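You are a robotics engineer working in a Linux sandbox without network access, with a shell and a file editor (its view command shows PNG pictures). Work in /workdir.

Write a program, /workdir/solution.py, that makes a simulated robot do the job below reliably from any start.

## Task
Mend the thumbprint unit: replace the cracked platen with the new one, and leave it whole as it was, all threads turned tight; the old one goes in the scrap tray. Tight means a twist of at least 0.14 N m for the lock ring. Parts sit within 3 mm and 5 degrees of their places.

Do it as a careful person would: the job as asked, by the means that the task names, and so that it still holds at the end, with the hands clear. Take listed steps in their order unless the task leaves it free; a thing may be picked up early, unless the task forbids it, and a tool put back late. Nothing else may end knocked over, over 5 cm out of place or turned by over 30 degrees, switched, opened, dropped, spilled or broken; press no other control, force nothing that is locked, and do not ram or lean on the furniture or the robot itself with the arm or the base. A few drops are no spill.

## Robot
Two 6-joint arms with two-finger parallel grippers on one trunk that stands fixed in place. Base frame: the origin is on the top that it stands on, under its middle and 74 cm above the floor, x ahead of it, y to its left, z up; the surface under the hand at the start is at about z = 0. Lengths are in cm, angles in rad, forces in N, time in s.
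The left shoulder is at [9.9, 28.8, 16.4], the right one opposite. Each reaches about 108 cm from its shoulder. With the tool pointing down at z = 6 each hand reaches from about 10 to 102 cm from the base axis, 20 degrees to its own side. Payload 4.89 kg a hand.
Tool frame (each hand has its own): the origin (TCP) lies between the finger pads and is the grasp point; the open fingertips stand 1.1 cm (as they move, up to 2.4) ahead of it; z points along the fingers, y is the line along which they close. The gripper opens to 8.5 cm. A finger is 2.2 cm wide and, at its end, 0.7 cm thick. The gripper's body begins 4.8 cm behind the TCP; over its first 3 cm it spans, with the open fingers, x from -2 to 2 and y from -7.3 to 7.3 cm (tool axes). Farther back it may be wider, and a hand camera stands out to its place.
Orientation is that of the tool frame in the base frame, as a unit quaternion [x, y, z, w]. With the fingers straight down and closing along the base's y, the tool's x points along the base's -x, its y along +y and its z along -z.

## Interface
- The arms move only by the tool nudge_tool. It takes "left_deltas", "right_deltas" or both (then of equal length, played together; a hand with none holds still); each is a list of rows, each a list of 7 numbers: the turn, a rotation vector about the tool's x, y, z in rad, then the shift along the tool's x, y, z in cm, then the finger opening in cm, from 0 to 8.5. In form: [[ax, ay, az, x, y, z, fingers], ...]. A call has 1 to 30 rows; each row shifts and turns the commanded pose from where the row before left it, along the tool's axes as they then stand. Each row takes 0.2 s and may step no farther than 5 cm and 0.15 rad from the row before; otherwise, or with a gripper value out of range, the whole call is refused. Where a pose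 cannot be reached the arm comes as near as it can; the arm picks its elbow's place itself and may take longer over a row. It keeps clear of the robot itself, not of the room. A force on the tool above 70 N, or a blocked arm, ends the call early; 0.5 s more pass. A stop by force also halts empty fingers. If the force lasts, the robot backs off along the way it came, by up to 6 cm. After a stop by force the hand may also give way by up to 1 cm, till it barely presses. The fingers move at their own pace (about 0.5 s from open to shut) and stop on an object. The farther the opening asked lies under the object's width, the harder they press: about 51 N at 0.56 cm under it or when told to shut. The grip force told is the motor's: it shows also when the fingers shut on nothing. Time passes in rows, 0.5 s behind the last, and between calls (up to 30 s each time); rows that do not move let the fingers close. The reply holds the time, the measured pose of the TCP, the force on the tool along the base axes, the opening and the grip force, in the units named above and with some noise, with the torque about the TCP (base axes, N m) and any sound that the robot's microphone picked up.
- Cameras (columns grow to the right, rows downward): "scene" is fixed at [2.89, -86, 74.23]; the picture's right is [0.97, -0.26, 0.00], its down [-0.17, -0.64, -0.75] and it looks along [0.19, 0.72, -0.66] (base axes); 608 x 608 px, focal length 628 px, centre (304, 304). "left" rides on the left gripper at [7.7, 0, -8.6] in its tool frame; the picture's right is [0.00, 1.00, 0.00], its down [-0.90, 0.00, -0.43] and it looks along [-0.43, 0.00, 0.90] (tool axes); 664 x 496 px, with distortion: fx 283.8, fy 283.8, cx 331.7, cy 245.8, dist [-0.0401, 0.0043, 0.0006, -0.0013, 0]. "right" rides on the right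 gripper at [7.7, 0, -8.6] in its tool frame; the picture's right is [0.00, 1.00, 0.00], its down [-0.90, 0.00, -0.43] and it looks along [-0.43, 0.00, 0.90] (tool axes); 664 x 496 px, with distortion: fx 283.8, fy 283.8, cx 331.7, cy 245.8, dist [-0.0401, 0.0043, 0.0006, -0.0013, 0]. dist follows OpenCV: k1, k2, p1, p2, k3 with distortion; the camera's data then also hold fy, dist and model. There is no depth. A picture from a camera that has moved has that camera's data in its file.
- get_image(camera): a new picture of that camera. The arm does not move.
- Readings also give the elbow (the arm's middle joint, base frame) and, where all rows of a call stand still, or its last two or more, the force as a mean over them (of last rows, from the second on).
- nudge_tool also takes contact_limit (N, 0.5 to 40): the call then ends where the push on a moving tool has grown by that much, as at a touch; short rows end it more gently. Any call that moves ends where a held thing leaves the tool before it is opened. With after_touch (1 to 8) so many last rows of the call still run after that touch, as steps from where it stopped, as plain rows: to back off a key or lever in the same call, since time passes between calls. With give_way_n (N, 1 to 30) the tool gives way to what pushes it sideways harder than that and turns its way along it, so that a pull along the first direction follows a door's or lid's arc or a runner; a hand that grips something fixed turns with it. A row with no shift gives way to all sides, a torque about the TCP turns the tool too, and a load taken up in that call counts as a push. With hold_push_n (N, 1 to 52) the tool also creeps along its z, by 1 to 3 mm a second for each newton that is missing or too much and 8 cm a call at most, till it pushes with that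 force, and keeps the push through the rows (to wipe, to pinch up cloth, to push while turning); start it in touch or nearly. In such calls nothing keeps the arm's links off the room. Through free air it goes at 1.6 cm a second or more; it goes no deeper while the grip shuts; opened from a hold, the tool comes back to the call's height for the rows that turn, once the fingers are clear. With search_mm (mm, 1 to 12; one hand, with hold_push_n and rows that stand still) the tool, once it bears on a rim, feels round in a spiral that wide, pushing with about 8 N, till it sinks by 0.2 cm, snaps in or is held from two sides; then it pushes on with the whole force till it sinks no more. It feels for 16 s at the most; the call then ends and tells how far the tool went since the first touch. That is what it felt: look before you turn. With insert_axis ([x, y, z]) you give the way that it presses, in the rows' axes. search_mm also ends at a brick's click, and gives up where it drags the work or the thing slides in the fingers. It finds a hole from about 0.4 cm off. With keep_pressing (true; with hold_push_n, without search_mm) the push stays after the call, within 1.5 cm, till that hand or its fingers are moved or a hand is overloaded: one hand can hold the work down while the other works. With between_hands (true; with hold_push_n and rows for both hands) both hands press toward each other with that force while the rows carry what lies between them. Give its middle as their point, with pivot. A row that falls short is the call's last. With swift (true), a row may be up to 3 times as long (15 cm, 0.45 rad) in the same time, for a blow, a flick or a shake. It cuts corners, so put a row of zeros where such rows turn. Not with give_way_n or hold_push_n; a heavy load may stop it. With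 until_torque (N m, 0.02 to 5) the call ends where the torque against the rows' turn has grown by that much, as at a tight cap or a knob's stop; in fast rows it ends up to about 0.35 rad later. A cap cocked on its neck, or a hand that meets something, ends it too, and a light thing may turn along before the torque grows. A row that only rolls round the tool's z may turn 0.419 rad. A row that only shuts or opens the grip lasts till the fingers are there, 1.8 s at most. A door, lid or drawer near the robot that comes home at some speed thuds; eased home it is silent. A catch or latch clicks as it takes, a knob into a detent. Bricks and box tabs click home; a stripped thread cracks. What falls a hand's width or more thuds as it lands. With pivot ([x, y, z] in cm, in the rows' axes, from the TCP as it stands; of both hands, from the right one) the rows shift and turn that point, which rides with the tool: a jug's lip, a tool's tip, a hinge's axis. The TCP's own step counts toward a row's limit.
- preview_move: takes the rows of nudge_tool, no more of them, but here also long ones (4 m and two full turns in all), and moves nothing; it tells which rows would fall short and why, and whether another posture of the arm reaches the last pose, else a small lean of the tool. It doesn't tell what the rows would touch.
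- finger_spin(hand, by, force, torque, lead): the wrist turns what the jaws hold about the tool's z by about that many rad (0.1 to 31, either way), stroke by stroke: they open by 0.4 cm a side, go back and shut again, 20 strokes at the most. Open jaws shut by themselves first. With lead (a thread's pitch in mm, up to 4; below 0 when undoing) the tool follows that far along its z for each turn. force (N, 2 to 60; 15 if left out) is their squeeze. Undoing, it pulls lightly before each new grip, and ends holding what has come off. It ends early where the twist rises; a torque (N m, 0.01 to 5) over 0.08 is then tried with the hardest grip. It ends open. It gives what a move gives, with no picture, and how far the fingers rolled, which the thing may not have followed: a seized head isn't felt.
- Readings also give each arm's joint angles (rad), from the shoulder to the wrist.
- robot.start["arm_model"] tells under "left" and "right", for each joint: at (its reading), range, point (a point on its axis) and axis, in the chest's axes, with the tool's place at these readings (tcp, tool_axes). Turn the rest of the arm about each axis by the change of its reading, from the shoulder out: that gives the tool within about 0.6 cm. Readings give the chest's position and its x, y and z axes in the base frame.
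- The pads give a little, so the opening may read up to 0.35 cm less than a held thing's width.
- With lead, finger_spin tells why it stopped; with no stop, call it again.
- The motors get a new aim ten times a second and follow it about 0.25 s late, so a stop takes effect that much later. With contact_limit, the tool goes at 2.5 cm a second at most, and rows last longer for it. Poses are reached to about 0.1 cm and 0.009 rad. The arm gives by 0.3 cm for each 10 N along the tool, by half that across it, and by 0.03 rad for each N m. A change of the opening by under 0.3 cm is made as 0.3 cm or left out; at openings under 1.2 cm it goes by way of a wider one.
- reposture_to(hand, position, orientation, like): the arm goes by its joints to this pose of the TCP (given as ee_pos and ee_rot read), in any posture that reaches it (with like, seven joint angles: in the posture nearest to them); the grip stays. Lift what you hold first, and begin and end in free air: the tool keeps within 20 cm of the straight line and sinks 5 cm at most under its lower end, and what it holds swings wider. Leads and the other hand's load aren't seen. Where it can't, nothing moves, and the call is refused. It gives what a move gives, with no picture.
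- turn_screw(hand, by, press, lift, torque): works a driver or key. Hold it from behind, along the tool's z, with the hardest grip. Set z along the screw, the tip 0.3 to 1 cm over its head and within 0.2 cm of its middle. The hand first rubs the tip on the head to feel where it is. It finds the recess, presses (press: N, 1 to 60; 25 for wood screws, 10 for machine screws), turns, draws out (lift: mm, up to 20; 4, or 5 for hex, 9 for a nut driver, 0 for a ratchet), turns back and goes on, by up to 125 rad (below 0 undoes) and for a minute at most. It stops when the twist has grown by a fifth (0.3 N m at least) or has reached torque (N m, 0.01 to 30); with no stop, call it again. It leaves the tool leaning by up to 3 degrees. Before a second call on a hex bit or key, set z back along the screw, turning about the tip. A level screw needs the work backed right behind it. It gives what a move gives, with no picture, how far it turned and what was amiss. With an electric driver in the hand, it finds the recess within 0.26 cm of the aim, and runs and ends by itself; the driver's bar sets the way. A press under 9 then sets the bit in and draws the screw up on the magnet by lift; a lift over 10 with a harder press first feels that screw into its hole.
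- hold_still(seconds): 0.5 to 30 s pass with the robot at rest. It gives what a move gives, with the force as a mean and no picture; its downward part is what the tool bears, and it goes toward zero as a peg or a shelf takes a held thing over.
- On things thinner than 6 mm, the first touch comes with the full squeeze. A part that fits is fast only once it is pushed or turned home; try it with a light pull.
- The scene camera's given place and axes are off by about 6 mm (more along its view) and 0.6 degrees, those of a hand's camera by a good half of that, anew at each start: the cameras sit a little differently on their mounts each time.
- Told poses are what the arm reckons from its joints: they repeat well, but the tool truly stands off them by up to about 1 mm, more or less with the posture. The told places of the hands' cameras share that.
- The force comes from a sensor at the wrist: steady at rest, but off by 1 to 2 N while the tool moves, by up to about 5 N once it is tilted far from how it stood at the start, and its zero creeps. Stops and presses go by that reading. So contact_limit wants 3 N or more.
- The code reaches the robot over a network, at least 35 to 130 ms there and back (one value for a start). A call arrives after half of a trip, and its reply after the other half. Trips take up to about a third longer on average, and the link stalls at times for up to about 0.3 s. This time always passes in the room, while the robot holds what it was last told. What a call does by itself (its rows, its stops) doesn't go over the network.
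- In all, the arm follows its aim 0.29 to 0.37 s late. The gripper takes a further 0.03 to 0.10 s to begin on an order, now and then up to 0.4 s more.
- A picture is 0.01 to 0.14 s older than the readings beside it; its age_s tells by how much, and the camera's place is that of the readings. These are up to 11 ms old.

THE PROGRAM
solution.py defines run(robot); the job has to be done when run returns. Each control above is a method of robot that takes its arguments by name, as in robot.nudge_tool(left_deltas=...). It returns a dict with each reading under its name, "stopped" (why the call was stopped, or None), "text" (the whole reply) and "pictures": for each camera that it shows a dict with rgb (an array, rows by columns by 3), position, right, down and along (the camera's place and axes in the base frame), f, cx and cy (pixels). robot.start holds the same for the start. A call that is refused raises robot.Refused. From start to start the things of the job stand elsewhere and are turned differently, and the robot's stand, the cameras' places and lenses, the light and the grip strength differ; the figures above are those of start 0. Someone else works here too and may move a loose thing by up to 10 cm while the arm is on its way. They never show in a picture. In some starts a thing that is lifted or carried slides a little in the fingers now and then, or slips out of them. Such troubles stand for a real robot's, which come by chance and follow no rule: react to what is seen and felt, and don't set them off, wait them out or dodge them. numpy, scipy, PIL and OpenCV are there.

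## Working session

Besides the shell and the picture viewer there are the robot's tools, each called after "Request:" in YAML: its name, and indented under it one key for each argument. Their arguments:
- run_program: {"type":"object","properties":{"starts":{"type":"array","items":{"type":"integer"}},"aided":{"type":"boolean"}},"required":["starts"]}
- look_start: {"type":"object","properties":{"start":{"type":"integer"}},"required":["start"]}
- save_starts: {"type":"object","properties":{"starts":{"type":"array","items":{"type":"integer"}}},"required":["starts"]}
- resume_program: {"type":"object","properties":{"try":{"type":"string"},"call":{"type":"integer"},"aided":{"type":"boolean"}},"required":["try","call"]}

Start 0 reads:
time: 0.0
left_ee_pos: [63.07, 44.72, 26.8]
left_ee_rot: [0.0, 1.0, 0.0, 0.0]
left_force: [0.0, 0.0, 0.0]
left_moment: [0.0, 0.0, 0.0]
left_finger_gap: 8.52
left_finger_force: 0.1
left_joint angles: [-0.284, 0.166, 0.0, 1.593, 1.759, 1.571, -0.286]
left_elbow: [12.91, 43.3, 58.28]
right_ee_pos: [53.12, -18.18, 31.33]
right_ee_rot: [0.001, 1.0, 0.001, 0.001]
right_force: [0.0, 0.0, 0.0]
right_moment: [0.0, 0.0, 0.0]
right_finger_gap: 8.52
right_finger_force: 0.1
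right_joint angles: [0.211, 0.045, 0.0, 1.611, 1.658, 1.569, 0.213]
right_elbow: [7.79, -40.9, 58.91]
chest position: [-0.0, 0.01, 16.39]
chest axes: [[1.0, -0.0002, 0.0], [0.0002, 1.0, 0.0], [0.0, 0.0, 1.0]]
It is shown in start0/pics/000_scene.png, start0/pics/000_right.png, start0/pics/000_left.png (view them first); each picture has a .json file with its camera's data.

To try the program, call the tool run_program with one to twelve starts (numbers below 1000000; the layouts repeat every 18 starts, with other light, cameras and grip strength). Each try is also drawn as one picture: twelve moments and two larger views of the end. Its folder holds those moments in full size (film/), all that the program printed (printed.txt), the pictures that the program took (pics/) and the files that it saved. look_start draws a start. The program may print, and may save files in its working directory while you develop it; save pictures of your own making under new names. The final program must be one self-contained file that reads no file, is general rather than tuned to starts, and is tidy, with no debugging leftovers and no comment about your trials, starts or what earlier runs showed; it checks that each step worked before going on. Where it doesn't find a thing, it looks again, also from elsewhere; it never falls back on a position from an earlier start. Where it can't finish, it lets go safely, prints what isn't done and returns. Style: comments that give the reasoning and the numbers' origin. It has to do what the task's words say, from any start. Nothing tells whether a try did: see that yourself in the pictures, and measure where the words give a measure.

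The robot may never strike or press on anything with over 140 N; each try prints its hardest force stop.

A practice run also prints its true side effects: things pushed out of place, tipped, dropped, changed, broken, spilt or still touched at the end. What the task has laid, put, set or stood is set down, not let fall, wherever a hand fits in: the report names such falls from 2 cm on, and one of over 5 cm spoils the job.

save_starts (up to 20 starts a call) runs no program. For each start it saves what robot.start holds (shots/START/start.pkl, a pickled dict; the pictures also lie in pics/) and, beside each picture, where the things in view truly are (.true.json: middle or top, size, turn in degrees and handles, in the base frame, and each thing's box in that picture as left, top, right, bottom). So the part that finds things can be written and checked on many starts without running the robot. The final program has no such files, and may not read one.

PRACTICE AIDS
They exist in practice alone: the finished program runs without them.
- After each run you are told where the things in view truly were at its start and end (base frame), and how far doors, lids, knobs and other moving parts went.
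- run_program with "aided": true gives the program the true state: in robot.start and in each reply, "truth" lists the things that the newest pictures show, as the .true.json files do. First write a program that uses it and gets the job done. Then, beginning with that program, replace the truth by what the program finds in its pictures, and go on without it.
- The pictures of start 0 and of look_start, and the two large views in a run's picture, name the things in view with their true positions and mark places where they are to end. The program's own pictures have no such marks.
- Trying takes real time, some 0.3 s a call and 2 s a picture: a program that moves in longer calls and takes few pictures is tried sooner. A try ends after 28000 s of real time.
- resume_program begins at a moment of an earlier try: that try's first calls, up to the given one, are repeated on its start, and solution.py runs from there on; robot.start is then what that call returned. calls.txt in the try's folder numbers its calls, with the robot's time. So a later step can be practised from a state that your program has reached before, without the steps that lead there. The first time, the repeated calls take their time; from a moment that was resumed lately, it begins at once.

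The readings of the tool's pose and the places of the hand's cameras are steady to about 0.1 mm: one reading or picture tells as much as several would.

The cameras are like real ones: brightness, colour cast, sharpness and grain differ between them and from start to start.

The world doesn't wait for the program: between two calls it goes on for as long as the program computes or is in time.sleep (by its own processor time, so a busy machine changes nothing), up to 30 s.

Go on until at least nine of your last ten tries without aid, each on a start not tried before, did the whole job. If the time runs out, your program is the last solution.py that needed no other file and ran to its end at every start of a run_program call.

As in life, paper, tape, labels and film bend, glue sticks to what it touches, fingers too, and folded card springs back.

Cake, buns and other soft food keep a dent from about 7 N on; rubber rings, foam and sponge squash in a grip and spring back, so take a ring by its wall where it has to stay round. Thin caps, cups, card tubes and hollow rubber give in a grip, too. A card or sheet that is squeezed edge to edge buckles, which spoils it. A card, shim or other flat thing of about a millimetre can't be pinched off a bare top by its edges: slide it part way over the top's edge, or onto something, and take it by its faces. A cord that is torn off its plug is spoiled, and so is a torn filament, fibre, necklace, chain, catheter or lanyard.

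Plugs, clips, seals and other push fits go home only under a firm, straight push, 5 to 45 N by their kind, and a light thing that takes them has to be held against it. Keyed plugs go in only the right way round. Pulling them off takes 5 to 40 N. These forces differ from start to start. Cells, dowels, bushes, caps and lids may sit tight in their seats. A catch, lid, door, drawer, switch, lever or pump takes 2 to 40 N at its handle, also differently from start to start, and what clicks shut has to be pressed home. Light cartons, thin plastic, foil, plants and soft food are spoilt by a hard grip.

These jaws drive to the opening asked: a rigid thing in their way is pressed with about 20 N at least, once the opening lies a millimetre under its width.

```bash
cd /workdir; ls -laR . | head -50; cat start0/pics/*.json; nproc; free -g; python3 -c "import cv2, scipy, numpy; print(cv2.__version__, scipy.__version__, numpy.__version__)"
```

```text
.:
total 16
drwxr-xr-x  4 agent agent 4096 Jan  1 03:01 .
drwxr-xr-x 22 root  root  4096 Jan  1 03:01 ..
drwxr-xr-x  2 agent agent 4096 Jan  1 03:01 pics
drwxr-xr-x  3 agent agent 4096 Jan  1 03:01 start0

./pics:
total 8
drwxr-xr-x 2 agent agent 4096 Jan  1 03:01 .
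drwxr-xr-x 4 agent agent 4096 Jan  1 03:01 ..

./start0:
total 12
drwxr-xr-x 3 agent agent 4096 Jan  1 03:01 .
drwxr-xr-x 4 agent agent 4096 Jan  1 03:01 ..
drwxr-xr-x 2 agent agent 4096 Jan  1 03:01 pics

./start0/pics:
total 1416
drwxr-xr-x 2 agent agent   4096 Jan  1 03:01 .
drwxr-xr-x 3 agent agent   4096 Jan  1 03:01 ..
-rw-r--r-- 1 agent agent    273 Jan  1  1970 000_left.json
-rw-r--r-- 1 agent agent 415146 Jan  1  1970 000_left.png
-rw-r--r-- 1 agent agent    273 Jan  1  1970 000_right.json
-rw-r--r-- 1 agent agent 445135 Jan  1  1970 000_right.png
-rw-r--r-- 1 agent agent    194 Jan  1  1970 000_scene.json
-rw-r--r-- 1 agent agent 562935 Jan  1  1970 000_scene.png
{"position": [55.49, 44.83, 35.42], "right": [-0.0003, 1.0, -0.0016], "down": [0.9031, 0.0009, 0.4295], "along": [0.4295, -0.0014, -0.9031], "f": 283.8, "cx": 331.7, "cy": 245.8, "fy": 283.8, "dist": [-0.0401, 0.0043, 0.0006, -0.0013, 0], "model": "radial", "age_s": 0.076}{"position": [45.41, -18.21, 39.82], "right": [0.0016, 1.0, 0.0003], "down": [0.9027, -0.0015, 0.4304], "along": [0.4304, -0.0004, -0.9027], "f": 283.8, "cx": 331.7, "cy": 245.8, "fy": 283.8, "dist": [-0.0401, 0.0043, 0.0006, -0.0013, 0], "model": "radial", "age_s": 0.078}{"position": [2.89, -86.0, 74.23], "right": [0.9658, -0.2592, 0.0], "down": [-0.1723, -0.6422, -0.7469], "along": [0.1936, 0.7214, -0.6649], "f": 627.9, "cx": 304.0, "cy": 304.0, "age_s": 0.096}2
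               total        used        free      shared  buff/cache   available
Mem:               3           0           3           0           0           3
Swap:              0           0           0
4.12.0 1.16.1 2.3.5
```

View /workdir/start0/pics/000_scene.png

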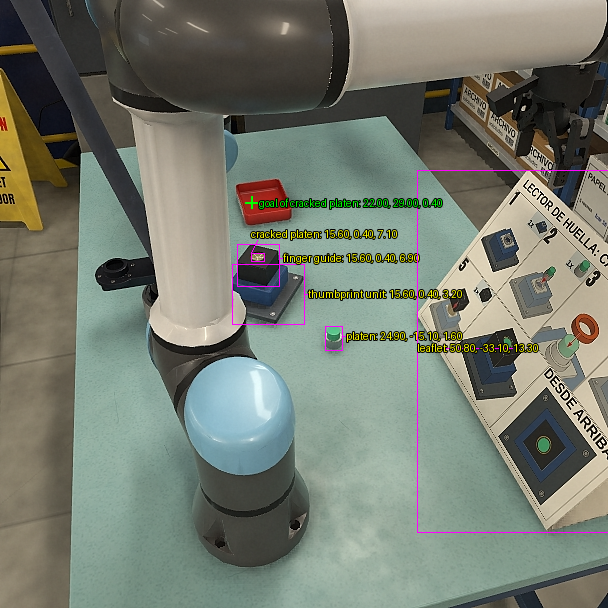

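View /workdir/start0/pics/000_right.png

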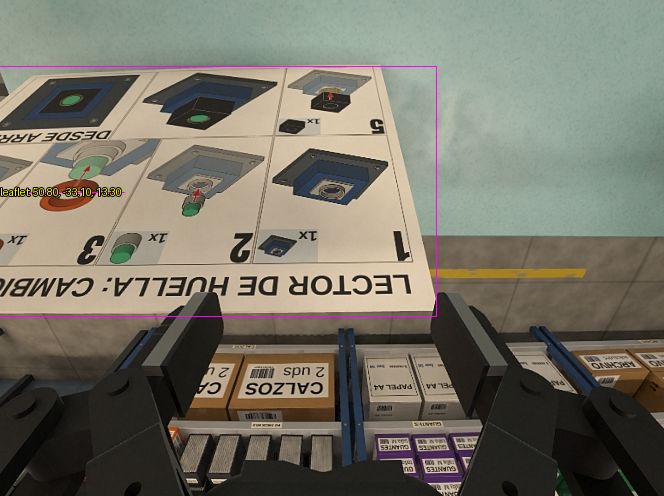

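View /workdir/start0/pics/000_left.png

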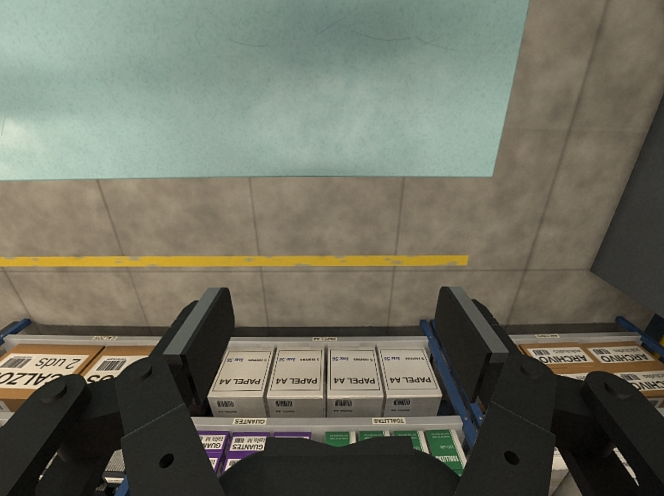

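Request:
save_starts:
  starts: [0,1,2,3,4,5,6,7,8,9,10,11,12,13,14,15,16,17]

```text
shots/0: start.pkl, pics/000_scene.true.json, pics/000_right.true.json, pics/000_left.true.json
shots/1: start.pkl, pics/000_scene.true.json, pics/000_right.true.json, pics/000_left.true.json
shots/2: start.pkl, pics/000_scene.true.json, pics/000_right.true.json, pics/000_left.true.json
shots/3: start.pkl, pics/000_scene.true.json, pics/000_right.true.json, pics/000_left.true.json
shots/4: start.pkl, pics/000_scene.true.json, pics/000_right.true.json, pics/000_left.true.json
shots/5: start.pkl, pics/000_scene.true.json, pics/000_right.true.json, pics/000_left.true.json
shots/6: start.pkl, pics/000_scene.true.json, pics/000_right.true.json, pics/000_left.true.json
shots/7: start.pkl, pics/000_scene.true.json, pics/000_right.true.json, pics/000_left.true.json
shots/8: start.pkl, pics/000_scene.true.json, pics/000_right.true.json, pics/000_left.true.json
shots/9: start.pkl, pics/000_scene.true.json, pics/000_right.true.json, pics/000_left.true.json
shots/10: start.pkl, pics/000_scene.true.json, pics/000_right.true.json, pics/000_left.true.json
shots/11: start.pkl, pics/000_scene.true.json, pics/000_right.true.json, pics/000_left.true.json
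shots/12: start.pkl, pics/000_scene.true.json, pics/000_right.true.json, pics/000_left.true.json
shots/13: start.pkl, pics/000_scene.true.json, pics/000_right.true.json, pics/000_left.true.json
shots/14: start.pkl, pics/000_scene.true.json, pics/000_right.true.json, pics/000_left.true.json
shots/15: start.pkl, pics/000_scene.true.json, pics/000_right.true.json, pics/000_left.true.json
shots/16: start.pkl, pics/000_scene.true.json, pics/000_right.true.json, pics/000_left.true.json
shots/17: start.pkl, pics/000_scene.true.json, pics/000_right.true.json, pics/000_left.true.json
```

Request:
look_start:
  start: 1

```text
time: 0.0
left_ee_pos: [53.12, 18.27, 27.73]
left_ee_rot: [0.0, 1.0, -0.001, 0.002]
left_force: [0.0, 0.0, 0.0]
left_moment: [0.0, 0.0, 0.0]
left_finger_gap: 8.51
left_finger_force: 0.1
left_joint angles: [0.209, 0.056, 0.0, 1.693, 1.752, 1.571, 0.209]
left_elbow: [8.2, 40.78, 58.8]
right_ee_pos: [50.32, -24.73, 27.44]
right_ee_rot: [0.0, 1.0, 0.0, 0.001]
right_force: [0.0, 0.0, 0.0]
right_moment: [0.0, 0.0, 0.0]
right_finger_gap: 8.51
right_finger_force: 0.1
right_joint angles: [0.086, -0.07, 0.0, 1.824, 1.758, 1.571, 0.086]
right_elbow: [2.98, -41.6, 58.81]
chest position: [0.02, 0.0, 16.39]
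chest axes: [[1.0, -0.0002, 0.0], [0.0002, 1.0, 0.0], [0.0, 0.0, 1.0]]
pictures: runs/002_start1/pics/000_scene.png, runs/002_start1/pics/000_right.png, runs/002_start1/pics/000_left.png
```

```bash
cd /workdir; cat shots/0/pics/*.true.json; echo; python3 -c "
import pickle
d=pickle.load(open('shots/0/start.pkl','rb'))
for k,v in d.items():
    if k=='pictures':
        for c,p in v.items(): print(c,{a:(b if a!='rgb' else b.shape) for a,b in p.items()})
    else: print(k,repr(v))
"
python3 -c "
from PIL import Image
for part in range(2):
    im=Image.new('RGB',(608*3,608*3))
    for i in range(9):
        im.paste(Image.open(f'shots/{i+9*part}/pics/000_scene.png'),(608*(i%3),608*(i//3)))
    im.save(f'/tmp/m{part}.png')
"
```

```text
{"time_s": 0.0, "things": [{"name": "thumbprint unit", "centre": [15.6, 0.4, 3.2], "size": [13.0, 12.0, 6.3], "yaw": -126.0, "tilt": 0, "foot_top_z": [0.0, 6.3]}, {"name": "platen", "centre": [24.9, -15.1, 1.6], "size": [2.8, 2.8, 3.2], "yaw": -26.0, "tilt": 0, "foot_top_z": [0.0, 3.2]}, {"name": "finger guide", "centre": [15.6, 0.4, 6.9], "size": [5.5, 5.5, 3.8], "yaw": -126.0, "tilt": 0, "foot_top_z": [5.0, 8.9]}, {"name": "cracked platen", "centre": [15.6, 0.4, 7.1], "size": [2.8, 2.8, 3.2], "yaw": -126.0, "tilt": 0, "foot_top_z": [5.5, 8.7]}, {"name": "scrap tray", "top": [22.0, 29.0, 0.4], "size": [12.0, 9.0], "yaw": -90.0}, {"name": "leaflet", "centre": [50.8, -33.1, 13.3], "size": [42.0, 19.3, 26.5], "yaw": -89.0, "tilt": 0, "foot_top_z": [0.0, 26.5]}]}{"time_s": 0.0, "things": [{"name": "thumbprint unit", "centre": [15.6, 0.4, 3.2], "size": [13.0, 12.0, 6.3], "yaw": -126.0, "tilt": 0, "foot_top_z": [0.0, 6.3]}, {"name": "platen", "centre": [24.9, -15.1, 1.6], "size": [2.8, 2.8, 3.2], "yaw": -26.0, "tilt": 0, "foot_top_z": [0.0, 3.2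]}, {"name": "finger guide", "centre": [15.6, 0.4, 6.9], "size": [5.5, 5.5, 3.8], "yaw": -126.0, "tilt": 0, "foot_top_z": [5.0, 8.9]}, {"name": "cracked platen", "centre": [15.6, 0.4, 7.1], "size": [2.8, 2.8, 3.2], "yaw": -126.0, "tilt": 0, "foot_top_z": [5.5, 8.7]}, {"name": "scrap tray", "top": [22.0, 29.0, 0.4], "size": [12.0, 9.0], "yaw": -90.0}, {"name": "leaflet", "centre": [50.8, -33.1, 13.3], "size": [42.0, 19.3, 26.5], "yaw": -89.0, "tilt": 0, "foot_top_z": [0.0, 26.5], "box": [-14, 66, 436, 316]}]}{"time_s": 0.0, "things": [{"name": "thumbprint unit", "centre": [15.6, 0.4, 3.2], "size": [13.0, 12.0, 6.3], "yaw": -126.0, "tilt": 0, "foot_top_z": [0.0, 6.3], "box": [232, 264, 304, 324]}, {"name": "platen", "centre": [24.9, -15.1, 1.6], "size": [2.8, 2.8, 3.2], "yaw": -26.0, "tilt": 0, "foot_top_z": [0.0, 3.2], "box": [325, 326, 342, 350]}, {"name": "finger guide", "centre": [15.6, 0.4, 6.9], "size": [5.5, 5.5, 3.8], "yaw": -126.0, "tilt": 0, "foot_top_z": [5.0, 8.9], "box": [237, 244, 279, 286]}, {"name": "cracked platen", "centre": [15.6, 0.4, 7.1], "size": [2.8, 2.8, 3.2], "yaw": -126.0, "tilt": 0, "foot_top_z": [5.5, 8.7], "box": [251, 253, 264, 261]}, {"name": "scrap tray", "top": [22.0, 29.0, 0.4], "size": [12.0, 9.0], "yaw": -90.0}, {"name": "leaflet", "centre": [50.8, -33.1, 13.3], "size": [42.0, 19.3, 26.5], "yaw": -89.0, "tilt": 0, "foot_top_z": [0.0, 26.5], "box": [417, 170, 608, 532]}]}
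stopped None
text 'time: 0.0\nleft_ee_pos: [63.07, 44.72, 26.8]\nleft_ee_rot: [0.0, 1.0, 0.0, 0.0]\nleft_force: [0.0, 0.0, 0.0]\nleft_moment: [0.0, 0.0, 0.0]\nleft_finger_gap: 8.52\nleft_finger_force: 0.1\nleft_joint angles: [-0.284, 0.166, 0.0, 1.593, 1.759, 1.571, -0.286]\nleft_elbow: [12.91, 43.3, 58.28]\nright_ee_pos: [53.12, -18.18, 31.33]\nright_ee_rot: [0.001, 1.0, 0.001, 0.001]\nright_force: [0.0, 0.0, 0.0]\nright_moment: [0.0, 0.0, 0.0]\nright_finger_gap: 8.52\nright_finger_force: 0.1\nright_joint angles: [0.211, 0.045, 0.0, 1.611, 1.658, 1.569, 0.213]\nright_elbow: [7.79, -40.9, 58.91]\nchest position: [-0.0, 0.01, 16.39]\nchest axes: [[1.0, -0.0002, 0.0], [0.0002, 1.0, 0.0], [0.0, 0.0, 1.0]]'
time 0.0
left_ee_pos [63.07, 44.72, 26.8]
left_ee_rot [0.0, 1.0, 0.0, 0.0]
left_force [0.0, 0.0, 0.0]
left_moment [0.0, 0.0, 0.0]
left_finger_gap 8.52
left_finger_force 0.1
left_joint angles [-0.284, 0.166, 0.0, 1.593, 1.759, 1.571, -0.286]
left_elbow [12.91, 43.3, 58.28]
right_ee_pos [53.12, -18.18, 31.33]
right_ee_rot [0.001, 1.0, 0.001, 0.001]
right_force [0.0, 0.0, 0.0]
right_moment [0.0, 0.0, 0.0]
right_finger_gap 8.52
right_finger_force 0.1
right_joint angles [0.211, 0.045, 0.0, 1.611, 1.658, 1.569, 0.213]
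right_elbow [7.79, -40.9, 58.91]
chest position [-0.0, 0.01, 16.39]
chest axes [[1.0, -0.0002, 0.0], [0.0002, 1.0, 0.0], [0.0, 0.0, 1.0]]
scene {'position': array([  2.89, -86.  ,  74.23]), 'right': array([ 0.9658, -0.2592,  0.    ]), 'down': array([-0.1723, -0.6422, -0.7469]), 'along': array([ 0.1936,  0.7214, -0.6649]), 'f': 627.9, 'cx': 304.0, 'cy': 304.0, 'age_s': 0.096, 'rgb': (608, 608, 3)}
right {'position': array([ 45.41, -18.21,  39.82]), 'right': array([1.6e-03, 1.0e+00, 3.0e-04]), 'down': array([ 0.9027, -0.0015,  0.4304]), 'along': array([ 4.304e-01, -4.000e-04, -9.027e-01]), 'f': 283.8, 'cx': 331.7, 'cy': 245.8, 'fy': 283.8, 'dist': array([-0.0401,  0.0043,  0.0006, -0.0013,  0.    ]), 'model': 'radial', 'age_s': 0.078, 'rgb': (496, 664, 3)}
left {'position': array([55.49, 44.83, 35.42]), 'right': array([-3.0e-04,  1.0e+00, -1.6e-03]), 'down': array([9.031e-01, 9.000e-04, 4.295e-01]), 'along': array([ 0.4295, -0.0014, -0.9031]), 'f': 283.8, 'cx': 331.7, 'cy': 245.8, 'fy': 283.8, 'dist': array([-0.0401,  0.0043,  0.0006, -0.0013,  0.    ]), 'model': 'radial', 'age_s': 0.076, 'rgb': (496, 664, 3)}
arm_model {'left': {'at': [-0.28536, 0.16581, 0.0, 1.59279, 1.75912, 1.57027, -0.28554], 'range': [[-2.96706, 2.96706], [-1.65806, 1.95477], [0.0, 0.0], [0.03491, 2.86234], [-1.15192, 4.76475], [-2.96706, 2.96706], [-3.05433, 3.05433]], 'point': [[6.0, 42.0, 0.0], [9.88, 28.76, 0.0], [9.88, 28.76, 0.0], [12.93, 43.3, 41.92], [49.88, 54.14, 34.6], [53.46, 41.96, 34.6], [63.06, 44.77, 24.61]], 'axis': [[0.0, 0.0, -1.0], [-0.2815, 0.9596, 0.0], [0.0, 0.0, 0.0], [-0.2815, 0.9596, 0.0], [0.2815, -0.9596, 0.0], [0.9596, 0.2815, 0.0005], [-0.0007, 0.0004, 1.0]], 'slides': [False, False, False, False, False, False, False], 'tcp': [63.07, 44.76, 10.4], 'tool_axes': [[-1.0, 0.0001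, -0.0007], [0.0001, 1.0, -0.0004], [0.0007, -0.0004, -1.0]]}, 'right': {'at': [0.21101, 0.0459, 0.0, 1.61024, 1.65789, 1.56992, 0.21258], 'range': [[-2.96706, 2.96706], [-1.65806, 1.95477], [0.0, 0.0], [0.03491, 2.86234], [-1.15192, 4.76475], [-2.96706, 2.96706], [-3.05433, 3.05433]], 'point': [[6.0, -42.0, 0.0], [3.11, -28.51, 0.0], [3.11, -28.51, 0.0], [7.76, -40.91, 42.46], [45.95, -32.73, 39.12], [43.29, -20.31, 39.12], [53.08, -18.2, 29.14]], 'axis': [[0.0, 0.0, 1.0], [-0.2095, 0.9778, 0.0], [0.0, 0.0, 0.0], [-0.2095, 0.9778, 0.0], [0.2095, -0.9778, 0.0], [-0.9778, -0.2095, -0.0017], [0.0015, 0.0012, -1.0]], 'slides': [False, False, False, False, False, False, False], 'tcp': [53.11, -18.18, 14.93], 'tool_axes': [[-1.0, 0.0017, -0.0015], [0.0016, 1.0, 0.0012], [0.0015, 0.0012, -1.0]]}}
```

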